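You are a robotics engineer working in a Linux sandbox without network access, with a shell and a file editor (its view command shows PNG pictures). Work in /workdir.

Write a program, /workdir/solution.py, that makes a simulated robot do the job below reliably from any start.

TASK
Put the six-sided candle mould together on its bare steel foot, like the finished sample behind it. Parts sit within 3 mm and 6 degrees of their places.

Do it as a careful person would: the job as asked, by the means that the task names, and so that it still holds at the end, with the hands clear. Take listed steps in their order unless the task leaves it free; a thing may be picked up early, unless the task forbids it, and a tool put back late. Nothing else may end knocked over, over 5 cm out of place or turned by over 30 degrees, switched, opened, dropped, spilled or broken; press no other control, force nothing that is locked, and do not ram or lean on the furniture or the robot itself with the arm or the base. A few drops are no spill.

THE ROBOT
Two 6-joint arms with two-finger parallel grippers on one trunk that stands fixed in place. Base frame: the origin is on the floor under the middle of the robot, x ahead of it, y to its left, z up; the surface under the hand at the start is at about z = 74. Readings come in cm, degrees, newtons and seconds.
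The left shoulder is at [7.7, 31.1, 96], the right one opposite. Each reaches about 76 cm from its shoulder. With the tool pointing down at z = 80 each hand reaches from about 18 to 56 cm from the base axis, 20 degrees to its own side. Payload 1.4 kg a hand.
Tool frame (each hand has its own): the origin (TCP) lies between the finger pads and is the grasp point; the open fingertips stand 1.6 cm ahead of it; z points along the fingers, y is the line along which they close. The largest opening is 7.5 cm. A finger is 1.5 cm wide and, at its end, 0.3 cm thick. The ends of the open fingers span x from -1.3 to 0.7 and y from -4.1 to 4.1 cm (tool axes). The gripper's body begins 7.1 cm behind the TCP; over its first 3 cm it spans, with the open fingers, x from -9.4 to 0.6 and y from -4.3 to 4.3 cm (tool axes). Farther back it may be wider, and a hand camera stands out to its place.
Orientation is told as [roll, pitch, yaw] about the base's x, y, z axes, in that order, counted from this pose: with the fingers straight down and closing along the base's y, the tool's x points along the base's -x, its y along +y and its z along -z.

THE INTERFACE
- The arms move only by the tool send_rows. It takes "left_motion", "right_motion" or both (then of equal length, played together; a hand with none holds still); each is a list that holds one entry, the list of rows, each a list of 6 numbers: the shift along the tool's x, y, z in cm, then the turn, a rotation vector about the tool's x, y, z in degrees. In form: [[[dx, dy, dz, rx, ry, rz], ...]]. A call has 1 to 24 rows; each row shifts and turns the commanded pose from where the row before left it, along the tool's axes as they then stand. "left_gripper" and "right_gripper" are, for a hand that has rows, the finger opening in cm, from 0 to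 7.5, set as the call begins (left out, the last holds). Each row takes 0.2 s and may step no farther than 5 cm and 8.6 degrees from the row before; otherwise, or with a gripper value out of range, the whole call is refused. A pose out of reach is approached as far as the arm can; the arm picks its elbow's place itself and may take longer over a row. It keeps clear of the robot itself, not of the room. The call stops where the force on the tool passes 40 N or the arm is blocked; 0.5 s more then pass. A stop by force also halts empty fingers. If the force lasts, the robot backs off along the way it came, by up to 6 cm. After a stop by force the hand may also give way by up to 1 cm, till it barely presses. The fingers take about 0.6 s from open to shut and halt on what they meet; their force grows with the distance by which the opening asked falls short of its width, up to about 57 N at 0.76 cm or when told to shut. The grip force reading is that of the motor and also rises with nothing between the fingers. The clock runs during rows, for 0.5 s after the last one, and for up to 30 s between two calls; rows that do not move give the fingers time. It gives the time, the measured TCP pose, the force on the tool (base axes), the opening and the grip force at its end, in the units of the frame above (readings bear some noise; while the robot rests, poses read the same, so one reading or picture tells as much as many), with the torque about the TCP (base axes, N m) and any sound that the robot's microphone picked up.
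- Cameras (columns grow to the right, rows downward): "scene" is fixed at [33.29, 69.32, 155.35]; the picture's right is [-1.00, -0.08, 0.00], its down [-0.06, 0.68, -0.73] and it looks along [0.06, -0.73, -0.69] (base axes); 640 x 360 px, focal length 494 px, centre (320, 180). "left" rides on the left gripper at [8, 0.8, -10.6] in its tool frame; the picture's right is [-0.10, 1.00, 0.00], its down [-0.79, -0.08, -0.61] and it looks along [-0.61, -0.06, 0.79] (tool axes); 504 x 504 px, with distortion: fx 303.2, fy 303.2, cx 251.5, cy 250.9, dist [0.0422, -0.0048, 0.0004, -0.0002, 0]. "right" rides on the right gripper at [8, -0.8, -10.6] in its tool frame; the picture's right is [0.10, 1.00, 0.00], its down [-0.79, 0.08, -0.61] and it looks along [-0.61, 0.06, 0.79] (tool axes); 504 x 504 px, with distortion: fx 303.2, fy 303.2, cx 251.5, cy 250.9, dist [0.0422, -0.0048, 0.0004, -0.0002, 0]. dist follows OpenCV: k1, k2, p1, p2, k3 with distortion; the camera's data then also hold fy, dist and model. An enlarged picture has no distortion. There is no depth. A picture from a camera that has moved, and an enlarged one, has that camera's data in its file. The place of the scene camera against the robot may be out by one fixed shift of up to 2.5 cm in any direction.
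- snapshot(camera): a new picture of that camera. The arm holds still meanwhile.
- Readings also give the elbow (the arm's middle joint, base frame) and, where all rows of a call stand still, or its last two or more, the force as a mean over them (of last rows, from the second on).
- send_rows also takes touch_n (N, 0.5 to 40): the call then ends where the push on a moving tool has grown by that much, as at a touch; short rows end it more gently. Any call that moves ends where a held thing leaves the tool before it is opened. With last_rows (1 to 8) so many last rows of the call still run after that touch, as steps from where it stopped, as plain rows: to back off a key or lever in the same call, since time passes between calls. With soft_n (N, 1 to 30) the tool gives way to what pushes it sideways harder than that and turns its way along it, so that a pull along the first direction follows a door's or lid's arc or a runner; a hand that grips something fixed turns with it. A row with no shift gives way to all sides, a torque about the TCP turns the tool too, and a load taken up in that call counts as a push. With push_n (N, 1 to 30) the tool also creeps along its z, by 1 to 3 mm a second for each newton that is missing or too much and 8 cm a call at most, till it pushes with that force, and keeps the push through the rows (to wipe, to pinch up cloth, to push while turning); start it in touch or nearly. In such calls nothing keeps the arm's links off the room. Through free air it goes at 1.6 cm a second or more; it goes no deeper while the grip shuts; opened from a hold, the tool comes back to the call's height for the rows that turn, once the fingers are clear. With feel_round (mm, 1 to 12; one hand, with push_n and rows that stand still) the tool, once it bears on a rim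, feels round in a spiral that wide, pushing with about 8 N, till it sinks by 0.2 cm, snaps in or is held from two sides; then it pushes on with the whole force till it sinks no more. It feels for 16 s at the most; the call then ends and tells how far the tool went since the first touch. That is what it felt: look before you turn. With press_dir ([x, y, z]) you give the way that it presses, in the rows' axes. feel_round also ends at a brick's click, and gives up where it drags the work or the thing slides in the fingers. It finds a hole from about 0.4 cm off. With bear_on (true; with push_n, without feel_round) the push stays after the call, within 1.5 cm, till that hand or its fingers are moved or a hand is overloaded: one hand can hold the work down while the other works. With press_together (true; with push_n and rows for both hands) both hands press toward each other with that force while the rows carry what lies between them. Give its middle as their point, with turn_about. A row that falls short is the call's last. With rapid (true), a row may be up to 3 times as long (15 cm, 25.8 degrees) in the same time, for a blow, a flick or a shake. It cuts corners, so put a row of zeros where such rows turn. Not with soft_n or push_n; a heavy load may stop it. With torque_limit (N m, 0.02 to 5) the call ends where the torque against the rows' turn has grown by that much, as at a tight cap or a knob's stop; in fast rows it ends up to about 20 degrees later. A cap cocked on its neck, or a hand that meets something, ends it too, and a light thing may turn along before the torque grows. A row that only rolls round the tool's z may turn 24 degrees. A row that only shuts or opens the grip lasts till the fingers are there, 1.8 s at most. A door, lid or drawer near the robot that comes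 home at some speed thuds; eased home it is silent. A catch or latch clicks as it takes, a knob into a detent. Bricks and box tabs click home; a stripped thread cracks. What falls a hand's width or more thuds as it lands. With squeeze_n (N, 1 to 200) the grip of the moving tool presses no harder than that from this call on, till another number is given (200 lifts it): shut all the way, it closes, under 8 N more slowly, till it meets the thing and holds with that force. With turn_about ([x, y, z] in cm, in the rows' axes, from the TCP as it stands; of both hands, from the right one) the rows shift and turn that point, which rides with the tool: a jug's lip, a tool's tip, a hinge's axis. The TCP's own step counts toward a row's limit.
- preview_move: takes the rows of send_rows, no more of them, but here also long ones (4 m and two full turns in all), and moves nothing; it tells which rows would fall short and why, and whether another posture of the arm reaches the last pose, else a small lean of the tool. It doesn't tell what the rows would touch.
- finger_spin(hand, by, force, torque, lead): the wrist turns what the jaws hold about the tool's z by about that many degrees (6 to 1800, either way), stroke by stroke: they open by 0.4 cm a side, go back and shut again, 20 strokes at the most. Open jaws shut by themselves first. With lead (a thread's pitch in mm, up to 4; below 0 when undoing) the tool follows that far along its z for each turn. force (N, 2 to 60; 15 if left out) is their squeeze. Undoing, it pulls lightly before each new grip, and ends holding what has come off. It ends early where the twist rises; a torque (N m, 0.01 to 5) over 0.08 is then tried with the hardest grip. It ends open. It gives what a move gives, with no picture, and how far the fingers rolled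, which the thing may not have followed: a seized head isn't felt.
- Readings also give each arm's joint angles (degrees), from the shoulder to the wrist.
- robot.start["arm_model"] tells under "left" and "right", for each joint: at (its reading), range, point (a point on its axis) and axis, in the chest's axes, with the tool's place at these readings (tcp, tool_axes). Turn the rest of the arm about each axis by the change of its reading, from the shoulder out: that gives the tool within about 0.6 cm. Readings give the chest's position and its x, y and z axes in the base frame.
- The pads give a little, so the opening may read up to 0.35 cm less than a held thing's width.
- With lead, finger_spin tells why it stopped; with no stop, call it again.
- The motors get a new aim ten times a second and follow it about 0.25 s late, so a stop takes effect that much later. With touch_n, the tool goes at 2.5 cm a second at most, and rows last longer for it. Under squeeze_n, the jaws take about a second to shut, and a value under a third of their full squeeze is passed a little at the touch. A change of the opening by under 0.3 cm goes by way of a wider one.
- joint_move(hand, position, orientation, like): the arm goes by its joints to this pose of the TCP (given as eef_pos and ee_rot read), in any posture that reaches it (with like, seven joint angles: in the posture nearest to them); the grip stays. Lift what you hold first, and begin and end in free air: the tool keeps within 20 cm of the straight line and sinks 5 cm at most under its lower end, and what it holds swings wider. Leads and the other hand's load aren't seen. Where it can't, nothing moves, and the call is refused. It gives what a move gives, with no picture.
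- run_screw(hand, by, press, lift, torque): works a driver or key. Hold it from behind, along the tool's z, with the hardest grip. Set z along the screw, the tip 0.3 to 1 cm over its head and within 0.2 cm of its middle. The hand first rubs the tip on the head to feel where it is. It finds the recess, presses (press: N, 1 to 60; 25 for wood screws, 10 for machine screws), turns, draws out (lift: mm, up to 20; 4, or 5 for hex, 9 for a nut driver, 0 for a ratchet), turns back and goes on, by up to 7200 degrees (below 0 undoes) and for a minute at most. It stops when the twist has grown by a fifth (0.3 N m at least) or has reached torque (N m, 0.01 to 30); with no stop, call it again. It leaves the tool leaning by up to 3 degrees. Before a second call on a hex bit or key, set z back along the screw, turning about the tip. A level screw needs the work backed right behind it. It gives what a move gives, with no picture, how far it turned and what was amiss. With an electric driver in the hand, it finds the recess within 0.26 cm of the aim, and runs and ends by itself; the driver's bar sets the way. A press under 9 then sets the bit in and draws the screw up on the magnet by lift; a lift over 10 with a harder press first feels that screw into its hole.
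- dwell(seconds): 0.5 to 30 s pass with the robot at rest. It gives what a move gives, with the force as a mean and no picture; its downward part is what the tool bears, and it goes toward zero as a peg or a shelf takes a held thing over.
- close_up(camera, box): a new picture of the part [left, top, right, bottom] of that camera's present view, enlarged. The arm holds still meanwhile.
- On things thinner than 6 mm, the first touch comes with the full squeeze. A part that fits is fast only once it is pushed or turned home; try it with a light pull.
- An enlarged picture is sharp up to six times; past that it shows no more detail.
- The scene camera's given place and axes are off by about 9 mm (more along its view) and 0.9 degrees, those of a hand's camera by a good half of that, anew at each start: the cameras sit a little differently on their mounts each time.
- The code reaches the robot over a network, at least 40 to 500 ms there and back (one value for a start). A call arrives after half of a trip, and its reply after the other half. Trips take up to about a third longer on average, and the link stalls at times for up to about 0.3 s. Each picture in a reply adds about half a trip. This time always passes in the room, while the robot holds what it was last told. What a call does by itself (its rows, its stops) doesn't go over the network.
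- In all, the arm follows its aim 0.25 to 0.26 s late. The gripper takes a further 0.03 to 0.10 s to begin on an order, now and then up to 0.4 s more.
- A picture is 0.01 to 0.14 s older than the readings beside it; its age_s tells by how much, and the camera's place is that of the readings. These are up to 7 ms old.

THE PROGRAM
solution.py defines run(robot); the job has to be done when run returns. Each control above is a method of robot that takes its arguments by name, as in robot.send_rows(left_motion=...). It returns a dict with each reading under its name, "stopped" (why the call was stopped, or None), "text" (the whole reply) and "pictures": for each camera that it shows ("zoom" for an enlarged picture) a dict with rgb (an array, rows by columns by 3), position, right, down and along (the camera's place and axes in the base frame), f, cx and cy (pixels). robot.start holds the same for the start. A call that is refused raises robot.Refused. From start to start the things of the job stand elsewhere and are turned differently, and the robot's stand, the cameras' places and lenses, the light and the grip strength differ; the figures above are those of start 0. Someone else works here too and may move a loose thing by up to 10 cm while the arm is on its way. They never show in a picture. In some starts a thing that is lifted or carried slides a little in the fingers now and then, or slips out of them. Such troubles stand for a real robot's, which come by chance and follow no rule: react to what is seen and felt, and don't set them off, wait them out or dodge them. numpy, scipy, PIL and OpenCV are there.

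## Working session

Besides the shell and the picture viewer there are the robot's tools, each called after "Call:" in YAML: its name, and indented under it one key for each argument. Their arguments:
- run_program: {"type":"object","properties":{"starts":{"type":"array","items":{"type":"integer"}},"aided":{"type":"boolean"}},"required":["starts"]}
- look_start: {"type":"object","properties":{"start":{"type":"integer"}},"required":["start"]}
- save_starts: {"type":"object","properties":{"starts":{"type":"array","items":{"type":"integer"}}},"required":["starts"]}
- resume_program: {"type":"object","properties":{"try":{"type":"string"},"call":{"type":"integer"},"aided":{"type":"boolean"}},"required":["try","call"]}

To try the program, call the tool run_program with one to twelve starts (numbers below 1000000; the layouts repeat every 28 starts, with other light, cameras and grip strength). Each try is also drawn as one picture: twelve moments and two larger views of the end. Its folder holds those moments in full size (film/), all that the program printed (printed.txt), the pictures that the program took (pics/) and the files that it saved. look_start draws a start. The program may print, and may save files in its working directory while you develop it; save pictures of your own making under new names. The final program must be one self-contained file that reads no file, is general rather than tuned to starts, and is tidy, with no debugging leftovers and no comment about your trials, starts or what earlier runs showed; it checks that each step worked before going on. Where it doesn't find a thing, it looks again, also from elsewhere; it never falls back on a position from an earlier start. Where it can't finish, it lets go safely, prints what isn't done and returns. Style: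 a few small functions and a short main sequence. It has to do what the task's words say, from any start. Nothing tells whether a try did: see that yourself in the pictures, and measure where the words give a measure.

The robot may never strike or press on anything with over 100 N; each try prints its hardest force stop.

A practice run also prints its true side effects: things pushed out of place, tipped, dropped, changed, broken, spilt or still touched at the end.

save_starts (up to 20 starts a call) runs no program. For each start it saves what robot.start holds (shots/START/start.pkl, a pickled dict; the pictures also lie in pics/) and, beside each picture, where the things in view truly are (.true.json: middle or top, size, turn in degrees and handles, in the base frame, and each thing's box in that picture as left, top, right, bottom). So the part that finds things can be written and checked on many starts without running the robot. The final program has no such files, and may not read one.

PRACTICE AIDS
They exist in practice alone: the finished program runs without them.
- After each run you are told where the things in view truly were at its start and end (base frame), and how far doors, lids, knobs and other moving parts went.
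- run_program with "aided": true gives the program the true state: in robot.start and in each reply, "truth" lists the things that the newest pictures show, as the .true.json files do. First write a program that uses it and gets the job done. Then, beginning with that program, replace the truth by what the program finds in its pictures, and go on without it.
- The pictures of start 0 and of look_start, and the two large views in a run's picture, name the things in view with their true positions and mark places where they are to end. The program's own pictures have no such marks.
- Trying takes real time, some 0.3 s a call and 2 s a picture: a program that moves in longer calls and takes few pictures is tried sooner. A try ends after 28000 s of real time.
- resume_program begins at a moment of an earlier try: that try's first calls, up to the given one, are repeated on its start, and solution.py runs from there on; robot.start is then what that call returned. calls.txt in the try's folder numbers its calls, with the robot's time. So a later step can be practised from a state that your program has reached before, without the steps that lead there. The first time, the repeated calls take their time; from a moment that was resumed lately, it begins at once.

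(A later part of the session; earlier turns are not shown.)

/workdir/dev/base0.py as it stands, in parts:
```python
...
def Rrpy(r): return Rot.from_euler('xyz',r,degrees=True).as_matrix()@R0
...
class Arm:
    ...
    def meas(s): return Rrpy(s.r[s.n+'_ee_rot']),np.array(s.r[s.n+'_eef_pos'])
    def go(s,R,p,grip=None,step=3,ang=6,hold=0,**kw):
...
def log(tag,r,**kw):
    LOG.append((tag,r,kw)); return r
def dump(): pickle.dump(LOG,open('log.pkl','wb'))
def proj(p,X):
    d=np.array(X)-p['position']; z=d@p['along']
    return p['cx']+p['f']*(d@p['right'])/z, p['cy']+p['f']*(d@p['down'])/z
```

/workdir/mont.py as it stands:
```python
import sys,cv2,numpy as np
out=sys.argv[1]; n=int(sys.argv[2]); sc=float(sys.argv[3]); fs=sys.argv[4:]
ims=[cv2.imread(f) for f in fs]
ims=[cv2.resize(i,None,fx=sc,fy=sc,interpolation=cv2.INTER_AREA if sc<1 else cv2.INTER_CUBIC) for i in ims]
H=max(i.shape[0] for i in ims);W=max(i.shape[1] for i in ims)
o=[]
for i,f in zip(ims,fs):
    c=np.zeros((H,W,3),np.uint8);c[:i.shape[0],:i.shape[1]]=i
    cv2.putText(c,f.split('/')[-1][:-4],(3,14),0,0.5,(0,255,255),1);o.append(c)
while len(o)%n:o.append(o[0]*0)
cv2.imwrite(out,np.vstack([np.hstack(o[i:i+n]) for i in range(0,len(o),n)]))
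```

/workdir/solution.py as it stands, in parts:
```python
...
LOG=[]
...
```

View /workdir/pics/m.png

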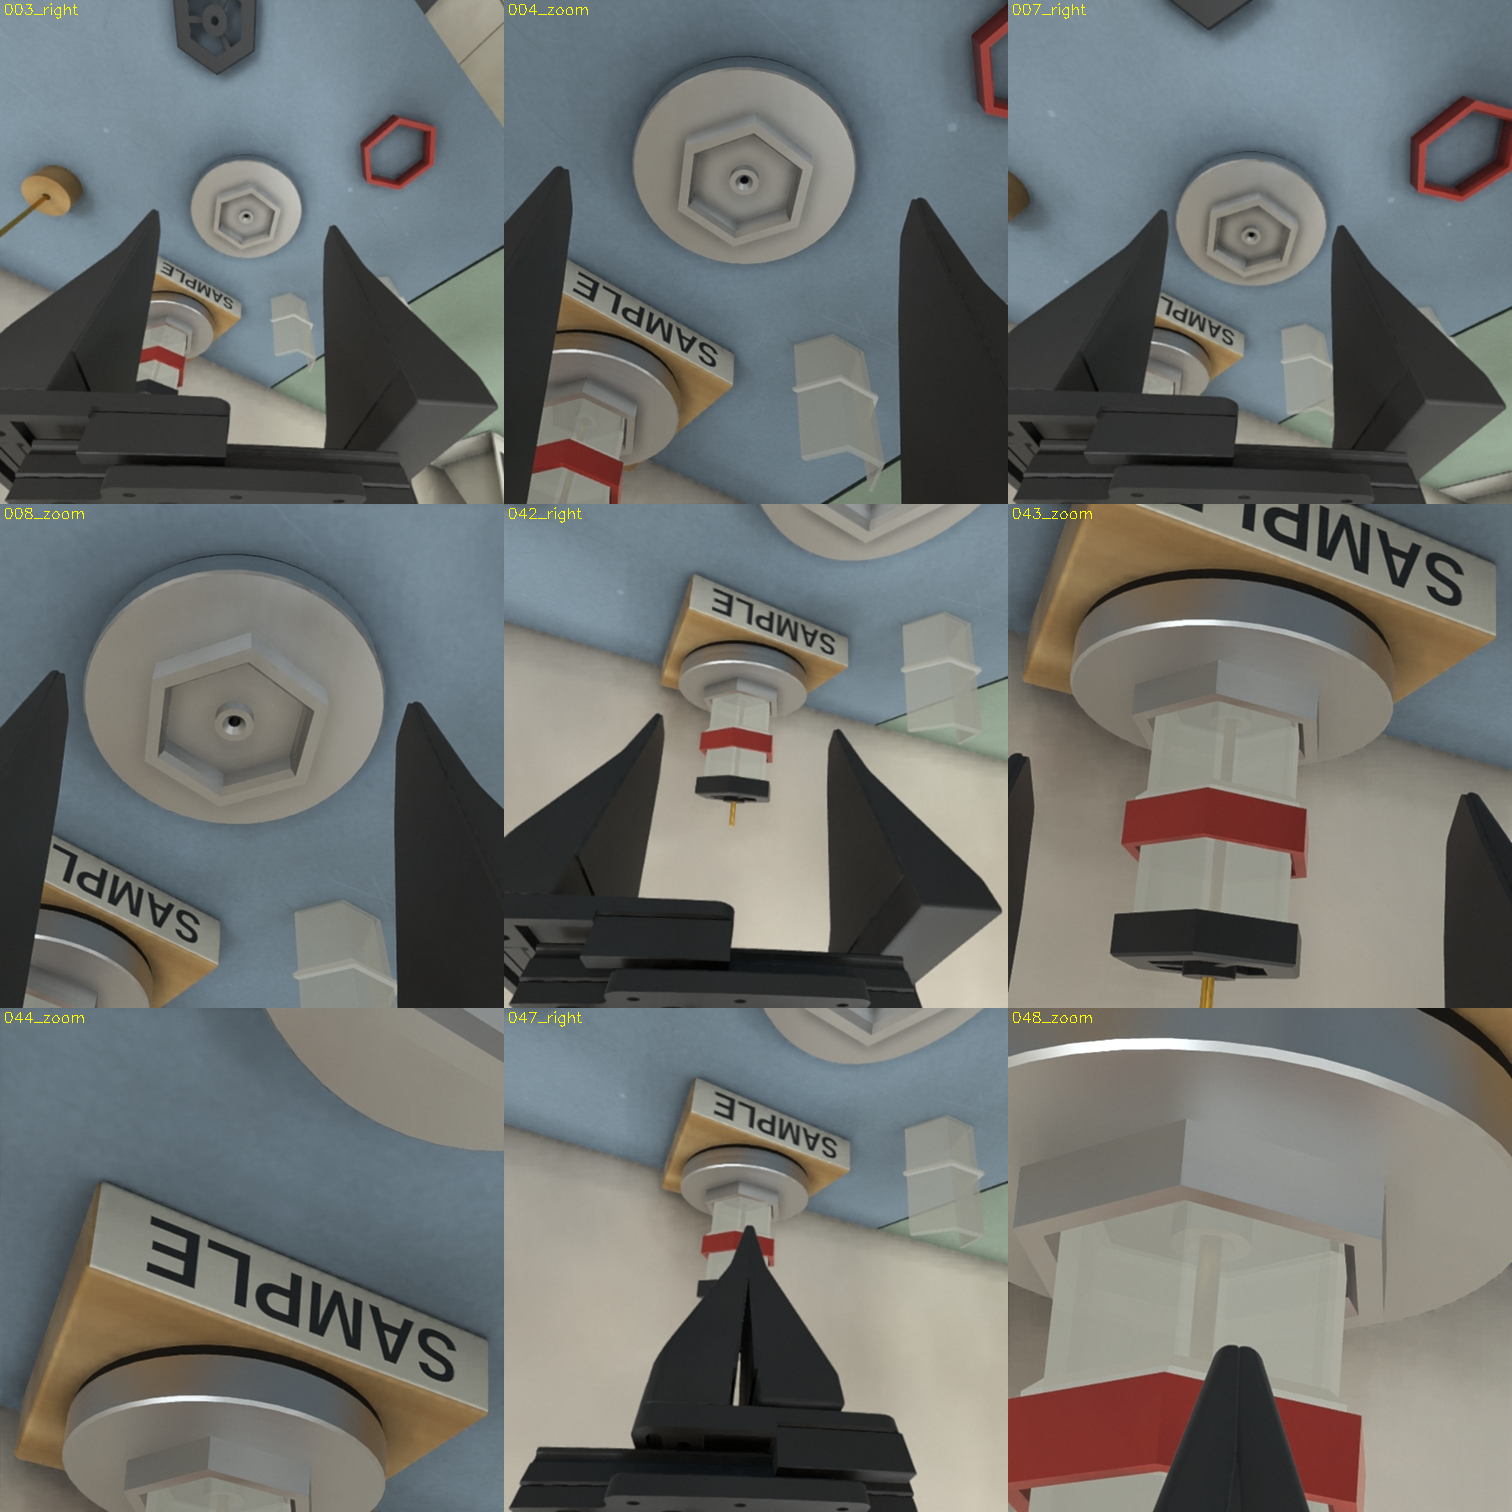

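```bash
cd /workdir; cat dev/base0.py > solution.py; cat >> solution.py <<'E'
def Rz(a): return Rot.from_euler('z',a,degrees=True).as_matrix()
def run(robot):
    L=Arm(robot,'left');A=Arm(robot,'right')
    T={}
    for t in robot.start['truth']: T.setdefault(t['name'],[]).append(t)
    L.go(Rrpy([0,0,0]),[27,38,100])
    def look(a,tag,X,rad):
        r=log(tag,robot.snapshot(camera=a.n),rd=a.r)
        p=r['pictures'][a.n];u,v=proj(p,X);h=max(42,rad*p['f']/np.linalg.norm(X-p['position']))
        u=np.clip(u,h,504-h);v=np.clip(v,h,504-h)
        log(tag+'z',robot.close_up(camera=a.n,box=[int(u-h),int(v-h),int(u+h),int(v+h)]),rd=a.r)
    def view(a,tag,X,rad,yaw,pitch,d):
        R=Rrpy([0,pitch,yaw]);X=np.array(X)
        p=X-R@np.array([1.0,0,d])
        a.go(R,p,hold=1);look(a,tag,X,rad)
    f=T['mould foot'][0]['centre']
    view(A,'foot',f,4.5,35,15,7);view(A,'foot',f,4.5,70,-20,7);view(A,'foot',f,7,0,-35,7)
    A.go(Rrpy([0,0,20]),[30,-10,92])
    c=T['red collar'][0];cp=T['black centring cap'][0]
    view(A,'collar',c['centre'],4.5,60,15,6);view(A,'collar',c['centre'],4.5,100,-20,6)
    A.go(Rrpy([0,0,20]),[30,-10,92])
    view(A,'cap',cp['centre'],4.5,30,15,6);view(A,'cap',cp['centre'],4.5,60,-20,6)
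    A.go(Rrpy([0,0,20]),[30,-10,95])
    view(A,'sample',[57.5,1,84],7,30,-45,9)
    view(A,'sample',[57.5,1,86],5,30,-20,9)
    A.go(Rrpy([0,0,20]),[28,-20,95])
    h=[t for t in T['clear mould half'] if t['centre'][0]<42][0]['centre']
    view(L,'half',h,6.5,-20,15,10);view(L,'half',h,6.5,-60,-20,10);view(L,'half',h,6.5,10,-35,10)
    view(L,'half',np.array(h)+[0,0,4],3.5,-20,10,5)
    L.go(Rrpy([0,0,0]),[27,38,100])
    for t in (cp,c):
        yaw=t['yaw']%60+(60 if t is c else 0)-(60 if t['yaw']%60>50 and t is c else 0)
        X=np.array(t['centre']);R=Rrpy([0,0,yaw])
        A.go(R,[X[0],X[1],90],grip=7.5);A.go(R,[X[0],X[1],80],hold=2)
        e=A.meas()[1]-A.p
        look(A,'pre',X,7)
        A.go(R,np.array([X[0],X[1],76.2])-e,step=1,hold=2)
        A.go(R,A.p,grip=0,hold=6,squeeze_n=20);print(A.r['right_opening'])
        pp=A.p.copy()
        A.go(R,[X[0],X[1],90]);look(A,'held',A.meas()[1]+[0,0,-1],5)
        A.go(Rrpy([0,-90,70]),[33,0,100],hold=2)
        Rm,pm=A.meas()
        view(L,'under',pm+Rm@[0,0,1.2],5,-75,-52,8)
        view(L,'under',pm+Rm@[0,0,1.2],5,-100,-35,8)
        L.go(Rrpy([0,0,0]),[27,38,100])
        A.go(R,[X[0],X[1],90]);A.go(R,pp+[0,0,.2],step=2);A.go(R,A.p,grip=7.5,hold=4);A.go(R,[X[0],X[1],90])
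    dump()
E
```

```text
(no output)
```

Call:
run_program:
  starts: [24]
  aided: true

```text
start 24: the program ran to its end; ended at 141 s after 87 calls; force stops 0; side effects: pm collar is still touched; picture: runs/006_start24/film.png
truly, at the start (base frame, cm): brass wick pin middle [49.6, -16.4, 80.7], turned -73.0 degrees; clear mould half middle [38.1, 18.1, 78.2], turned 137.0 degrees; clear mould half middle [47.0, 12.5, 78.2], turned 92.0 degrees; red collar middle [27.1, 5.9, 74.7], turned -124.0 degrees; black centring cap middle [29.6, -12.1, 74.8], turned 157.0 degrees; mould foot middle [40.0, -1.0, 75.4], turned -90.0 degrees; pin block middle [49.8, -16.4, 75.3], turned -73.0 degrees; finished sample middle [57.5, 1.0, 81.9], turned -90.0 degrees; glass dome middle [42.0, -45.0, 83.1], turned -90.0 degrees
truly, at the end (base frame, cm): brass wick pin middle [49.6, -16.4, 80.7], turned -73.0 degrees; clear mould half middle [38.1, 18.1, 78.2], turned 137.0 degrees; clear mould half middle [47.0, 12.5, 78.2], turned 92.0 degrees; red collar middle [24.6, 4.0, 91.7], turned -130.0 degrees; black centring cap middle [31.0, -11.1, 74.8], turned 155.0 degrees; mould foot middle [40.0, -1.0, 75.4], turned -90.0 degrees; short amber wall middle [24.9, 58.0, 77.0], turned -90.0 degrees; long amber wall middle [29.1, 58.0, 77.0], turned -90.0 degrees; short amber wall middle [20.7, 58.0, 77.0], turned -90.0 degrees; long amber wall middle [33.3, 58.0, 77.0], turned -90.0 degrees; wall rest middle [27.0, 58.0, 74.9], turned -90.0 degrees; finished sample middle [57.5, 1.0, 81.9], turned -90.0 degrees; pin block middle [49.8, -16.4, 75.3], turned -73.0 degrees
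00.9, 80.5, 89.5, -18.1] t 83.5
right cmd [ 29.6 -12.1  90. ] err [-7.03 -1.63  3.93] [  2.2  -5.2 -10.8] F [-3.4, -3.1, -3.1] q [43.1, -3.5, 0.0, 116.5, 61.9, 92.5, 16.8] t 87.3
right cmd [ 35.63 -11.15  72.08] err [-5.33 -2.59  4.93] [  1.7  -5.1 -11.7] F [-3.8, -0.6, 2.7] q [33.6, 27.0, 0.0, 122.9, 25.1, 92.0, 8.3] t 90.0
right cmd [ 35.63 -11.15  72.08] err [-5.08 -2.72  4.99] [  1.5  -5.3 -11.5] F [-3.5, -2.1, 2.3] q [33.4, 27.1, 0.0, 122.5, 25.3, 92.2, 7.8] t 92.1
right cmd [ 29.6 -12.1  90. ] err [-6.7  -2.01  3.35] [  1.4  -4.3 -11.2] F [0.9, -1.5, -2.8] q [41.9, -2.2, 0.0, 116.8, 61.5, 92.3, 16.0] t 94.1
right cmd [27.1  5.9 90. ] err [-3.02 -1.77  4.64] [  2.5  -4.9 -12.5] F [-3.3, -7.3, -3.7] q [61.6, 31.5, 0.0, 71.2, 73.0, 93.5, 18.0] t 96.1
right cmd [27.1  5.9 80. ] err [-2.32 -0.97  5.18] [  2.7  -5.  -12. ] F [-0.6, 0.8, 1.3] q [61.3, 37.0, 0.0, 84.2, 54.3, 93.5, 17.2] t 98.1
right cmd [29.42  6.87 71.02] err [-1.84 -1.39  6.37] [  2.5  -4.4 -11.2] F [-4.5, -5.8, 6.1] q [58.4, 48.5, 0.0, 83.1, 44.2, 92.9, 13.5] t 101.4
right cmd [29.42  6.87 71.02] err [-1.75 -0.73  6.24] [  3.7  -3.9 -11.4] F [-2.6, -2.3, 6.1] q [58.4, 49.1, 0.0, 82.2, 43.7, 91.8, 13.7] t 108.0
0.0
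right cmd [27.1  5.9 90. ] err [-3.22 -1.64  3.51] [  1.1  -4.  -11.1] F [0.0, -1.7, -2.8] q [62.0, 33.4, 0.0, 71.0, 73.0, 93.3, 17.0] t 110.1
right cmd [ 33.   0. 100.] err [-5.36 -2.7   5.09] [  2.2  -5.2 -11.6] F [-2.6, 1.0, 3.5] q [46.0, -32.5, 0.0, 161.1, -42.9, 77.5, -2.8] t 114.7
left cmd [ 26.79   3.82 110.89] err [-0.15  0.4  -0.4 ] [0.6 0.5 0.7] F [-1.5, 1.6, -2.8] q [41.6, -16.0, 0.0, 101.1, 48.6, 64.9, -21.7] t 118.5
left cmd [ 28.92   2.03 112.3 ] err [-0.17  0.15 -0.18] [-0.3 -0.2  0.7] F [-7.0, 4.7, -8.4] q [42.7, 13.5, 0.0, 58.0, 87.0, 61.2, -51.1] t 120.9
left cmd [ 27.  38. 100.] err [-0.03 -0.21  0.42] [-0.  -0.8 -0.9] F [0.5, -0.6, 3.1] q [-17.1, -2.0, 0.0, 101.0, 80.3, 89.8, -18.0] t 125.5
right cmd [27.1  5.9 90. ] err [-3.03 -1.76  4.73] [  2.3  -5.5 -11.3] F [-3.1, -8.3, -3.0] q [62.0, 31.6, 0.0, 70.9, 73.3, 94.2, 17.2] t 129.4
right cmd [29.42  6.87 71.22] err [-1.46 -1.42  5.25] [  2.1  -5.6 -11.8] F [-2.6, -2.9, 1.3] q [58.4, 49.6, 0.0, 83.3, 42.7, 94.1, 14.1] t 132.0
right cmd [29.42  6.87 71.22] err [-1.42 -1.45  5.25] [  2.1  -5.6 -11.5] F [-1.6, -0.5, 2.3] q [58.4, 49.6, 0.0, 83.3, 42.7, 94.1, 13.7] t 138.4
right cmd [27.1  5.9 90. ] err [-3.02 -1.68  3.62] [  1.   -4.8 -11.3] F [0.9, -0.4, -2.5] q [62.0, 33.4, 0.0, 70.8, 73.1, 94.1, 17.2] t 140.5
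```

```bash
cd /workdir; grep -E "^(right|left) cmd|STOP" runs/006_start24/printed.txt | cut -c1-150 | head -16; python3 mont.py pics/m.png 4 0.95 $(ls runs/006_start24/pics/*zoom.png | head -12)
```

```text
left cmd [ 27.  38. 100.] err [ 0.08 -0.16 -0.24] [-0.1  0.9  0.2] F [1.2, -0.7, -2.0] q [-17.0, -0.4, 0.0, 101.1, 80.1, 90.2, -16.8] t 2.0
right cmd [42.28  0.59 81.9 ] err [-3.67 -4.41  5.77] [  2.1  -5.7 -12.4] F [-3.2, -1.3, -0.6] q [36.8, 58.5, 0.0, 43.1, 87.3, 88.7, 14.2] t 4.0
right cmd [39.5  -2.37 82.32] err [-4.42 -3.8   4.9 ] [  1.4  -4.6 -12.2] F [3.7, 2.4, -0.1] q [39.6, 15.4, 0.0, 112.8, 28.6, 86.0, -18.0] t 7.1
right cmd [36.8  -1.   81.71] err [-4.1  -3.2   5.13] [  2.2  -4.9 -11.3] F [0.4, -2.9, 1.2] q [53.7, 13.4, 0.0, 119.7, 25.2, 124.2, 59.0] t 10.7
right cmd [ 30. -10.  92.] err [-6.74 -1.85  3.59] [  1.3  -4.8 -11.7] F [-4.2, -1.3, -3.8] q [42.6, -0.5, 0.0, 109.9, 66.4, 92.7, 34.2] t 13.1
right cmd [28.36  8.08 80.24] err [-1.75 -1.4   4.9 ] [  2.7  -5.6 -12.3] F [-1.8, -5.4, -0.5] q [59.7, 61.7, 0.0, 43.1, 85.2, 90.9, 12.5] t 15.5
right cmd [27.29  4.8  80.68] err [-2.5  -1.19  4.21] [  1.4  -4.7 -11.9] F [2.0, 3.3, -0.1] q [61.4, 20.6, 0.0, 111.2, 27.2, 84.7, -26.5] t 18.5
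right cmd [ 30. -10.  92.] err [-6.86 -1.72  3.64] [  1.6  -4.5 -10.7] F [-1.2, -0.7, -4.1] q [42.8, -0.4, 0.0, 109.7, 66.5, 92.3, 33.5] t 22.2
right cmd [ 31.78 -10.84  80.34] err [-6.2  -2.09  4.19] [  1.3  -5.1 -11.8] F [-3.0, -2.2, -0.2] q [36.6, 22.9, 0.0, 111.4, 55.2, 87.7, 18.3] t 23.9
right cmd [ 29.04 -13.06  80.78] err [-6.11 -1.26  4.01] [  1.7  -4.4 -12.2] F [3.2, 2.2, 0.3] q [44.3, -13.7, 0.0, 149.0, 20.6, 91.0, -4.1] t 26.6
right cmd [ 30. -10.  95.] err [-7.03 -2.02  3.86] [  1.8  -5.2 -10.9] F [-4.2, -2.0, -2.9] q [42.8, -2.0, 0.0, 103.8, 73.4, 92.7, 33.6] t 29.2
right cmd [52.6  -1.83 91.07] err [-5.55 -6.29  6.89] [  2.7  -5.1 -11.9] F [-3.5, -1.2, 0.8] q [30.7, 9.3, 0.0, 106.8, 13.8, 99.5, 8.3] t 31.8
right cmd [ 5.565e+01 -7.000e-02  9.480e+01] err [-5.61 -7.14  6.99] [  2.   -5.8 -11. ] F [-0.9, 0.4, -0.6] q [28.2, 42.6, 0.0, 38.0, 73.6, 94.6, 8.0
right cmd [ 28. -20.  95.] err [-8.39 -1.26  3.56] [  2.   -5.5 -11.3] F [4.5, 1.1, 3.0] q [28.8, -20.5, 0.0, 119.3, 75.6, 91.4, 20.0] t 37.4
left cmd [41.44 16.88 87.6 ] err [0.25 0.4  0.49] [-0.1 -0.7  0.1] F [-8.1, 4.1, -0.7] q [19.7, 52.4, 0.0, 55.4, 86.5, 90.2, -0.2] t 40.2
left cmd [36.86 20.25 87.94] err [ 0.03 -0.1  -0.15] [0.5 0.6 0.2] F [6.0, -2.8, 0.5] q [15.9, 9.8, 0.0, 117.0, 39.2, 76.5, -42.2] t 43.1
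```

View /workdir/pics/m.png

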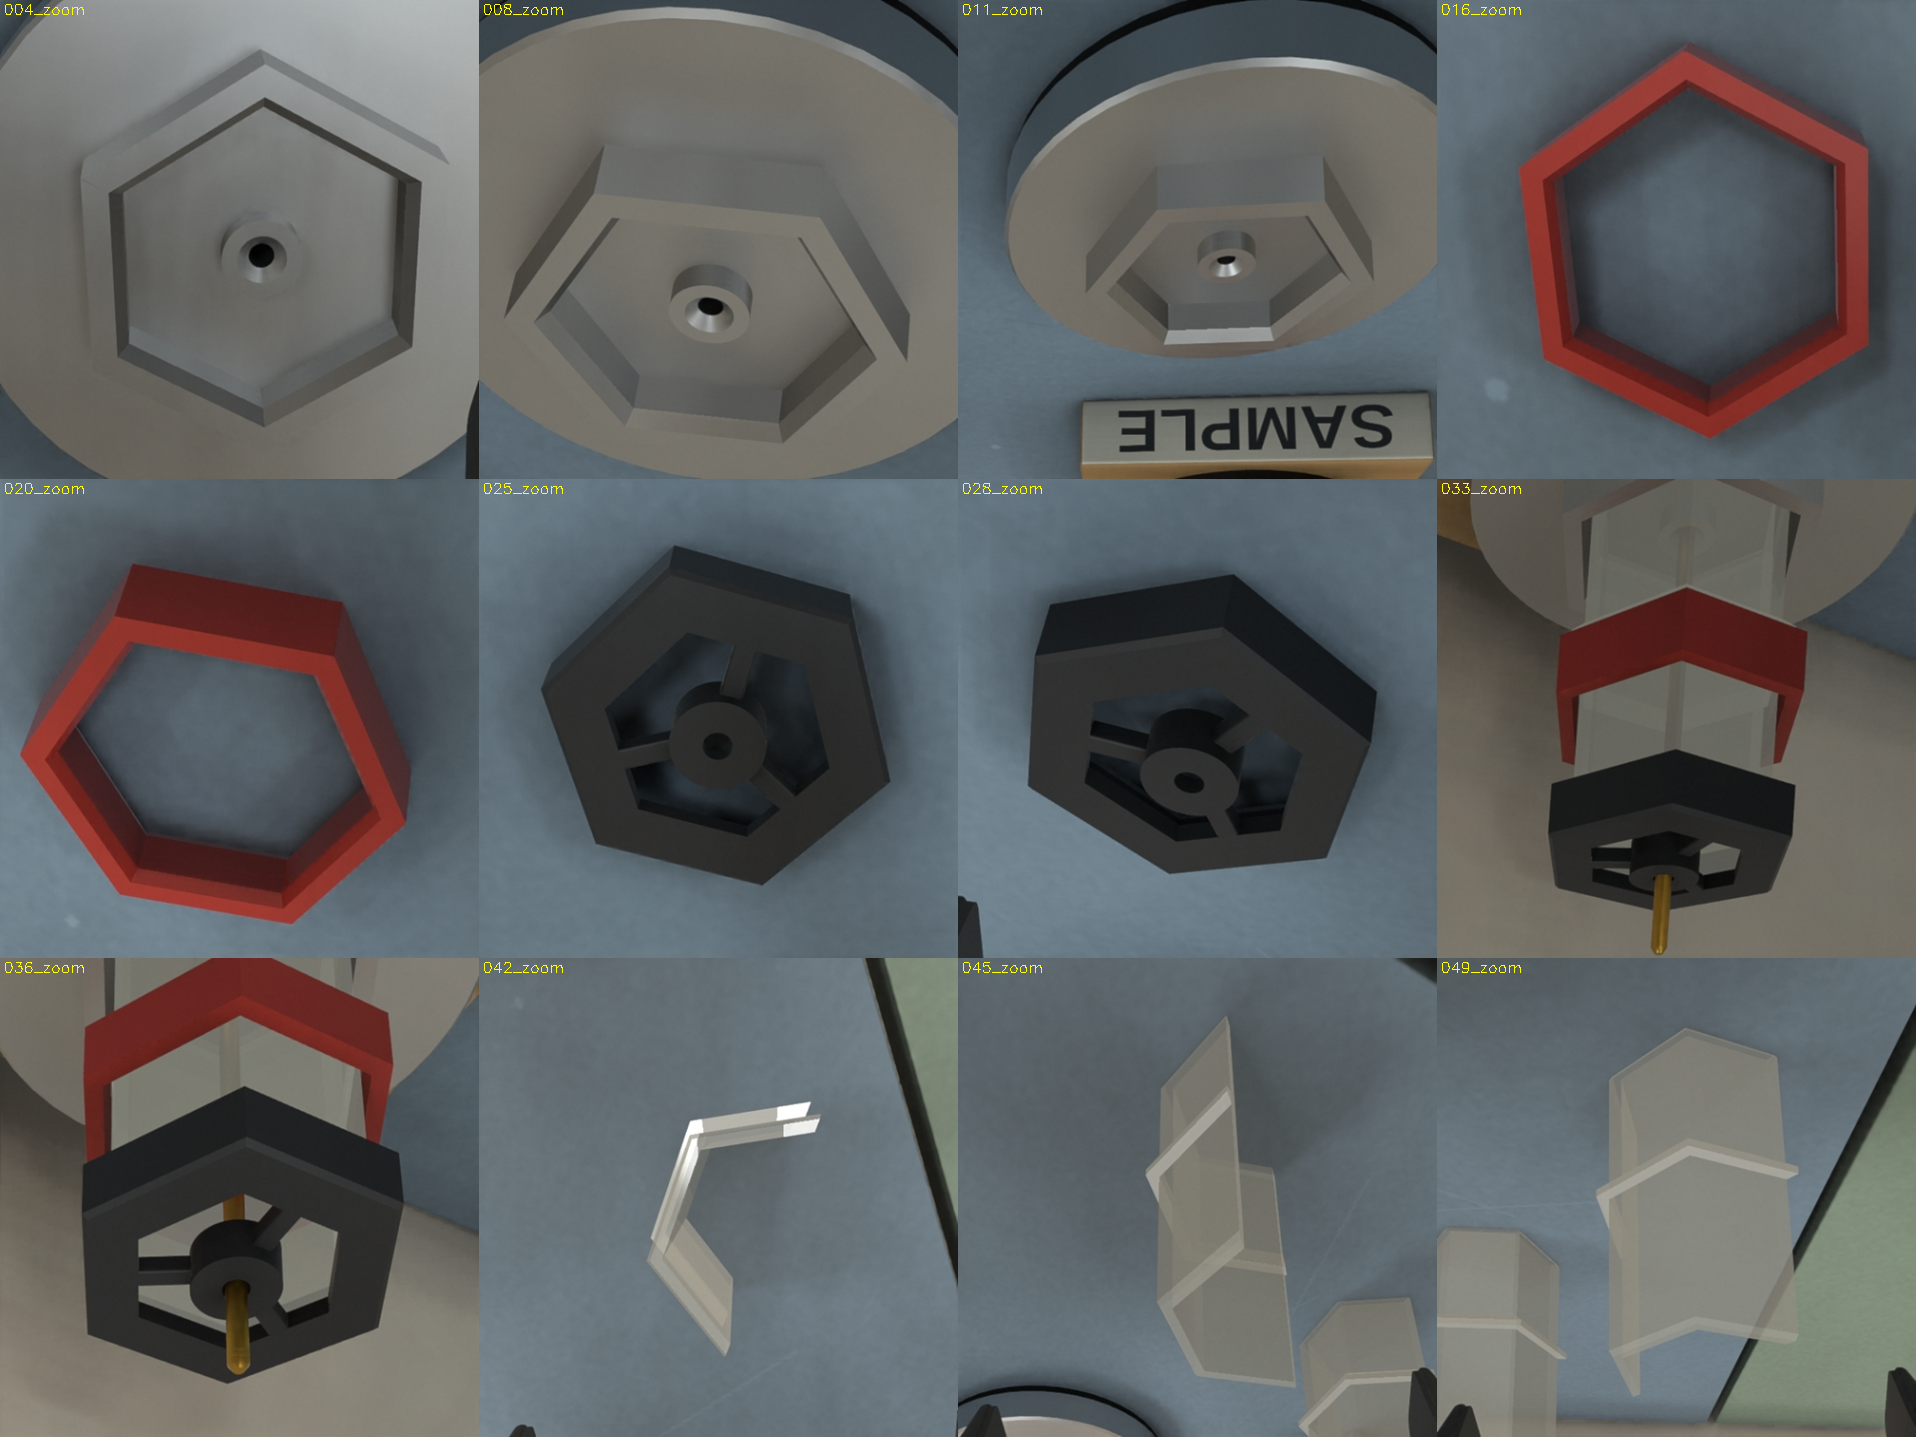

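```bash
cd /workdir; cat > dev/kin_check.py <<'E'
import pickle,numpy as np
from scipy.spatial.transform import Rotation as Rot
np.set_printoptions(precision=3,suppress=True,linewidth=160)
for s in (0,5):
  d=pickle.load(open(f'shots/{s}/start.pkl','rb'))
  for n in ('left','right'):
    m=d['arm_model'][n];idx=[0,1,3,4,5,6]
    at=np.array(m['at'])[idx];P=np.array(m['point'])[idx];A=np.array(m['axis'])[idx];A/=np.linalg.norm(A,axis=1)[:,None]
    q=np.array([0,0,90,90,90,0.])
    R=np.eye(3);t=np.zeros(3)
    for j in range(6):
        print(n,j,R@P[j]+t,R@A[j])
        Rj=Rot.from_rotvec(A[j]*(q[j]-at[j]),degrees=True).as_matrix()
        t=R@(P[j]-Rj@P[j])+t;R=R@Rj
    print(R@m['tcp']+t,(R@np.array(m['tool_axes']).T).T.ravel())
E
python3 dev/kin_check.py; grep -iE "short|reach|limit|STOP" runs/006_start24/calls.txt | head; head -12 runs/006_start24/calls.txt; python3 -c "
import pickle
L=pickle.load(open('runs/006_start24/log.pkl','rb'))
print(L[0][2]['rd']['text'][:700]); print(L[0][1]['text'])"
```

```text
left 0 [ 6.   30.   -4.09] [ 0.  0. -1.]
left 1 [ 7.994 29.996 -0.   ] [-0.  1.  0.]
left 2 [ 7.999 30.004 26.396] [-0.  1. -0.]
left 3 [32.498 29.996 32.396] [-0.  1. -0.]
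left 4 [36.45  30.003 24.997] [ 1.  0. -0.]
left 5 [32.499 30.003 21.465] [ 0. -0.  1.]
[28.101 29.997  8.374] [-1.  0.  0.  0.  1. -0. -0.  0. -1.]
right 0 [  6.   -30.    -4.09] [0. 0. 1.]
right 1 [  7.996 -29.998  -0.   ] [0. 1. 0.]
right 2 [  8.006 -29.997  26.398] [0. 1. 0.]
right 3 [ 32.499 -29.997  32.398] [0. 1. 0.]
right 4 [ 36.448 -30.003  25.006] [-1.  0. -0.]
right 5 [ 32.501 -30.005  21.468] [ 0. -0. -1.]
[ 28.101 -30.004   8.367] [-1.  0. -0.  0.  1. -0.  0. -0. -1.]
left 0 [ 6.   30.   -4.09] [ 0.  0. -1.]
left 1 [ 8.004 29.996  0.   ] [-0.  1.  0.]
left 2 [ 8.002 29.998 26.398] [-0.  1. -0.]
left 3 [32.505 29.999 32.397] [-0.  1. -0.]
left 4 [36.449 30.    24.997] [ 1.  0. -0.]
left 5 [32.499 30.004 21.467] [0. 0. 1.]
[28.099 29.999  8.37 ] [-1.  0.  0. -0.  1. -0. -0. -0. -1.]
right 0 [  6.   -30.    -4.09] [0. 0. 1.]
right 1 [  8.001 -29.996   0.   ] [0. 1. 0.]
right 2 [  8.005 -29.997  26.396] [ 0.  1. -0.]
right 3 [ 32.496 -29.999  32.4  ] [ 0.  1. -0.]
right 4 [ 36.453 -29.998  25.002] [-1.  0.  0.]
right 5 [ 32.504 -30.     21.47 ] [ 0. -0. -1.]
[ 28.102 -29.999   8.374] [-1. -0. -0. -0.  1. -0.  0. -0. -1.]
1 2.0 s send_rows
2 4.0 s send_rows
3 4.2 s snapshot
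4 4.4 s close_up
5 7.1 s send_rows
6 7.2 s snapshot
7 7.4 s close_up
8 10.7 s send_rows
9 10.8 s snapshot
10 11.0 s close_up
11 13.1 s send_rows
12 15.5 s send_rows
time: 4.0
left_eef_pos: [27.09, 37.85, 99.76]
left_ee_rot: [-0.1, 0.8, 0.2]
left_ft_force: [1.8, -0.3, -1.5]
left_moment: [0.02, -0.02, 0.02]
left_opening: 7.5
left_gripper_force: 0.1
left_joint angles: [-17.0, -0.4, 0.0, 101.1, 80.1, 90.2, -16.8]
left_elbow: [7.81, 30.5, 122.42]
right_eef_pos: [38.61, -3.82, 87.67]
right_ee_rot: [-0.9, 9.0, 22.4]
right_ft_force: [-3.2, -1.3, -0.6]
right_moment: [-0.01, 0.01, -0.12]
right_opening: 7.5
right_gripper_force: 0.0
right_joint angles: [36.8, 58.5, 0.0, 43.1, 87.3, 88.7, 14.2]
right_elbow: [25.61, -15.3, 109.8]
right hand out of reach, approached as far as the arm can: row 7 (row 7: joint 4 at its end (1 is at the shoulder); short by 2.6 cm and 4.0
taken
```

```bash
cd /workdir; cat > dev/kin.py <<'E'
import numpy as np, pickle
from scipy.spatial.transform import Rotation as Rot
DOWN = np.diag([-1.0, 1.0, -1.0])
SHOULDER = {'left': np.array([6.0, 30.0, 96.0]), 'right': np.array([6.0, -30.0, 96.0])}
UPPER, FORE, FORE_BEND, DROP = 26.4, np.hypot(24.5, 6.0), np.arctan2(6.0, 24.5), 7.4
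WRIST = np.array([-4.4, 0.0, -16.63])
Q_LOW = np.array([-140.0, -88, 2, -88, -88, -118])
Q_HIGH = np.array([140.0, 118, 175, 88, 88, 118])
def rot(axis, deg):
    c, s = np.cos(np.radians(deg)), np.sin(np.radians(deg))
    return np.array({'x': [[1, 0, 0], [0, c, -s], [0, s, c]], 'y': [[c, 0, s], [0, 1, 0], [-s, 0, c]],
                     'z': [[c, -s, 0], [s, c, 0], [0, 0, 1]]}[axis], float)
def pose(R=np.eye(3), p=(0, 0, 0)):
    T = np.eye(4)
    T[:3, :3], T[:3, 3] = R, p
    return T
def inv(T):
    return pose(T[:3, :3].T, -T[:3, :3].T @ T[:3, 3])
def rotvec(R):
    return Rot.from_matrix(R[:3, :3]).as_rotvec(degrees=True)
def turn(v):
    return Rot.from_rotvec(v, degrees=True).as_matrix()
def forward(side, q):
    R = rot('z', q[0])
    p = SHOULDER[side] + R @ [2.0, 0, 0]
    for angle, link in ((q[1], (0, 0, UPPER)), (q[2] - 90, (24.5, 0, 6.0)), (q[3] - 90, (0, 0, -DROP))):
        R = R @ rot('y', angle)
        p = p + R @ link
    R = R @ rot('x', -q[4]) @ rot('z', -q[5]) @ DOWN
    return pose(R, p - R @ WRIST)
def inverse(side, T):
    w = T[:3, :3] @ WRIST + T[:3, 3] - SHOULDER[side]
    q1 = np.degrees(np.arctan2(w[1], w[0]))
    M = rot('z', -q1) @ T[:3, :3] @ DOWN
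    pitch = np.arctan2(M[0, 2], M[2, 2])
    q5, q6 = np.arcsin(np.clip(M[1, 2], -1, 1)), -np.arctan2(M[1, 0], M[1, 1])
    r, h = np.hypot(w[0], w[1]) - 2.0 + DROP * np.sin(pitch), w[2] + DROP * np.cos(pitch)
    c = (r * r + h * h - UPPER ** 2 - FORE ** 2) / (2 * UPPER * FORE)
    if abs(c) >= 1:
        return None
    bend = np.arccos(c)
    q2 = np.arctan2(r, h) - np.arctan2(FORE * np.sin(bend), UPPER + FORE * c)
    q3 = bend + FORE_BEND
    return np.r_[q1, np.degrees([q2, q3, pitch - q2 - q3 + np.pi, q5, q6])]
def read_pose(reply, side):
    R = Rot.from_euler('xyz', reply[side + '_ee_rot'], degrees=True).as_matrix() @ DOWN
    return pose(R, reply[side + '_eef_pos'])
def tool(yaw,pitch,p): return pose(rot('z',yaw)@rot('y',-pitch)@DOWN,p)
def row(A,B):
    D=inv(A)@B
    return [float(x) for x in np.r_[D[:3,3],rotvec(D)]]
E
python3 - <<'E'
import sys;sys.path.insert(0,'dev')
from kin import *
np.set_printoptions(precision=2,suppress=True,linewidth=160)
L=pickle.load(open('runs/006_start24/log.pkl','rb'))
for t,r,k in L[::4]:
    for n in ('left','right'):
        T=read_pose(k['rd'],n);q=inverse(n,T);qr=np.array(k['rd'][n+'_joint angles'])[[0,1,3,4,5,6]]-[0,0,0,0,90,0]
        if n=='left':qr*=[-1,1,1,1,-1,-1]
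        print(n,q-qr,np.abs(forward(n,q)-T).max())
E
cat dev/kin.py > solution.py; cat >> solution.py <<'E'
def run(robot):
    n='right';cmd=read_pose(robot.start,n);LOG=[]
    def go(qs,tag,pic=False):
        nonlocal cmd
        rows=[]
        for q in qs:
            T=forward(n,q);rows.append(row(cmd,T));cmd=T
        r=robot.send_rows(right_motion=[rows])
        P=None
        if pic: P=robot.close_up(camera=n,box=[151,100,351,300])['pictures']['zoom']
        LOG.append((tag,qs[-1].copy(),{k:v for k,v in r.items() if k not in('pictures','text')},P))
    for T in (tool(40,10,[35,-5,86]),tool(25,35,[46,-10,90])):
        q0=inverse(n,cmd);q=inverse(n,T)
        go([q0+(q-q0)*k/10 for k in range(1,11)],'go',True)
        pic=T[0,3]<40
        for st,N in ((0.12,14),(0.4,5),(1.2,2)):
            for k,s in enumerate([1]*N+[-1]*2*N+[1]*N):
                q=q+s*st*np.array([1,1,-1,1,1,1]);go([q],f'st{st}',pic and k%3==0)
        rng=np.random.default_rng(0)
        for A,N in ((1.5,16),(1.0,10)):
          for k in range(8):
            qq=q+rng.uniform(-1,1,6)
            go([qq+(-1)**i*A*(1-i/(N-1))*np.array([0.7,1,-1,1,1,1]) for i in range(N)],f'dith{A}')
    pickle.dump(LOG,open('log.pkl','wb'))
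E
```

```text
left [ 0.06  0.01  0.04 -0.05  0.06  0.06] 7.105427357601002e-15
right [-0.05  0.1  -0.11  0.06 -0.05 -0.03] 1.942890293094024e-16
left [0.01 0.05 0.03 0.02 0.06 0.01] 1.4210854715202004e-14
right [-0.03  0.08 -0.09  0.13  0.01  0.1 ] 1.7763568394002505e-15
left [-0.02 -0.01 -0.02  0.   -0.   -0.02] 1.4210854715202004e-14
right [ 0.03 -0.    0.03  0.01  0.02 -0.05] 1.4210854715202004e-14
left [-0.04  0.03  0.05 -0.01  0.02 -0.04] 1.4210854715202004e-14
right [-0.02 -0.07 -0.09  0.12 -0.04 -0.03] 1.4210854715202004e-14
left [ 0.03  0.05 -0.04  0.06  0.02  0.02] 1.4210854715202004e-14
right [-0.01  0.02  0.03  0.02 -0.01  0.01] 2.6645352591003757e-15
left [-0.03  0.03  0.02 -0.04 -0.06 -0.04] 1.4210854715202004e-14
right [ 0.   -0.1   0.13 -0.08  0.03 -0.  ] 3.552713678800501e-15
left [-0.01 -0.09  0.08 -0.09  0.02  0.  ] 1.4210854715202004e-14
right [ 0.04  0.02  0.07 -0.05 -0.01 -0.05] 1.4210854715202004e-14
left [ 0.01  0.01  0.04 -0.02 -0.06  0.01] 7.105427357601002e-15
right [-0.09 -0.07 -0.02 -0.03  0.02 -0.03] 7.105427357601002e-15
left [-0.06 -0.02  0.   -0.06 -0.01 -0.03] 1.0658141036401503e-14
right [-0.05 -0.03 -0.07  0.12 -0.02  0.04] 1.0658141036401503e-14
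left [-0.03  0.04 -0.07  0.03 -0.05 -0.03] 2.220446049250313e-16
right [-0.05  0.05 -0.07  0.06 -0.01 -0.05] 3.552713678800501e-15
left [-0.05  0.01  0.02 -0.02 -0.09 -0.01] 1.4210854715202004e-14
right [ 0.03  0.02 -0.    0.08  0.03  0.04] 1.0658141036401503e-14
```

Call:
run_program:
  starts: [24]

```text
start 24: the program ran to its end; ended at 254 s after 233 calls; force stops 0; side effects: none; picture: runs/007_start24/film.png
truly, at the start (base frame, cm): brass wick pin middle [49.6, -16.4, 80.7], turned -73.0 degrees; clear mould half middle [38.1, 18.1, 78.2], turned 137.0 degrees; clear mould half middle [47.0, 12.5, 78.2], turned 92.0 degrees; red collar middle [27.1, 5.9, 74.7], turned -124.0 degrees; black centring cap middle [29.6, -12.1, 74.8], turned 157.0 degrees; mould foot middle [40.0, -1.0, 75.4], turned -90.0 degrees; pin block middle [49.8, -16.4, 75.3], turned -73.0 degrees; finished sample middle [57.5, 1.0, 81.9], turned -90.0 degrees; glass dome middle [42.0, -45.0, 83.1], turned -90.0 degrees
truly, at the end (base frame, cm): brass wick pin middle [49.6, -16.4, 80.7], turned -73.0 degrees; clear mould half middle [38.1, 18.1, 78.2], turned 137.0 degrees; clear mould half middle [47.0, 12.5, 78.2], turned 92.0 degrees; red collar middle [27.1, 5.9, 74.7], turned -124.0 degrees; black centring cap middle [29.6, -12.1, 74.8], turned 157.0 degrees; pin block middle [49.8, -16.4, 75.3], turned -73.0 degrees; mould foot middle [40.0, -1.0, 75.4], turned -90.0 degrees; finished sample middle [57.5, 1.0, 81.9], turned -90.0 degrees
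```

```bash
cd /workdir; python3 - <<'E'
import sys;sys.path.insert(0,'dev')
from kin import *
import cv2
np.set_printoptions(precision=2,suppress=True,linewidth=160)
L=pickle.load(open('runs/007_start24/log.pkl','rb'))
C=np.array([l[1] for l in L]);Q=np.array([inverse('right',read_pose(l[2],'right')) for l in L])
n=len(L)//2
img=np.full((6*200,1600,3),255,np.uint8)
for j in range(6):
    for h in range(2):
        c=C[h*n:(h+1)*n,j];q=Q[h*n:(h+1)*n,j];m=c[0]
        for arr,col in((c,(200,0,0)),(q,(0,0,220))):
            pts=np.c_[h*800+np.arange(n)*7.8,j*200+100-(arr-m)*36].astype(np.int32)
            cv2.polylines(img,[pts],False,col,1)
            for p in pts:cv2.circle(img,tuple(map(int,p)),2,col,-1)
cv2.imwrite('pics/m.png',img)
for i,l in enumerate(L):
    if l[0].startswith('dith') and (i<n or i%2): print(l[0],Q[i]-C[i],read_pose(l[2],'right')[:3,3]-forward('right',C[i])[:3,3])
E
```

```text
dith1.5 [ 0.07  0.11  0.2   0.05 -0.    0.1 ] [-0.16 -0.06 -0.16]
dith1.5 [ 0.16 -0.16  0.26 -0.02  0.01  0.08] [-0.16  0.01 -0.  ]
dith1.5 [ 0.13  0.12  0.19  0.03 -0.01 -0.04] [-0.16 -0.03 -0.15]
dith1.5 [ 0.09  0.19 -0.13 -0.    0.06  0.08] [-0.    0.07 -0.07]
dith1.5 [-0.03 -0.05  0.14 -0.    0.05 -0.  ] [-0.03 -0.07 -0.02]
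dith1.5 [ 0.03  0.03 -0.06  0.14 -0.02 -0.01] [-0.04 -0.    0.01]
dith1.5 [ 0.13  0.   -0.04 -0.03  0.1   0.07] [-0.02  0.07  0.01]
dith1.5 [0.09 0.16 0.22 0.18 0.08 0.03] [-0.2  -0.12 -0.19]
dith1.0 [ 0.21 -0.14 -0.06  0.08  0.02  0.18] [-0.08  0.13  0.11]
dith1.0 [-0.06  0.36  0.06 -0.02 -0.01  0.03] [-0.05 -0.08 -0.26]
dith1.0 [ 0.13  0.27 -0.03  0.21  0.08 -0.01] [-0.13 -0.03 -0.17]
dith1.0 [ 0.13 -0.15 -0.1  -0.08 -0.02 -0.14] [0.04 0.14 0.13]
dith1.0 [ 0.04  0.03  0.13 -0.31  0.24  0.12] [ 0.06  0.01 -0.07]
dith1.0 [ 0.04  0.68 -0.38  0.08  0.07  0.26] [ 0.03  0.07 -0.27]
dith1.0 [ 0.19  0.15 -0.07  0.04 -0.07  0.16] [-0.11  0.11 -0.07]
dith1.0 [ 0.11  0.02 -0.06  0.17 -0.1   0.14] [-0.11  0.06  0.01]
dith1.5 [ 0.09  0.07 -0.12  0.23 -0.19 -0.06] [-0.08  0.09 -0.02]
dith1.5 [ 0.14  0.12 -0.03 -0.04  0.03  0.11] [-0.03  0.11 -0.07]
dith1.5 [ 0.17  0.01  0.14  0.16 -0.05  0.09] [-0.19  0.08 -0.12]
dith1.5 [0.08 0.06 0.26 0.03 0.09 0.15] [-0.16 -0.03 -0.2 ]
dith1.0 [ 0.06  0.61  0.16 -0.07  0.14  0.19] [-0.12 -0.03 -0.53]
dith1.0 [ 0.05 -0.29 -0.34  0.1  -0.17  0.06] [0.12 0.16 0.4 ]
dith1.0 [ 0.13  0.56 -0.06 -0.12  0.2   0.29] [-0.01  0.07 -0.36]
dith1.0 [-0.02 -0.08 -0.01  0.04 -0.03  0.2 ] [0.   0.01 0.06]
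```

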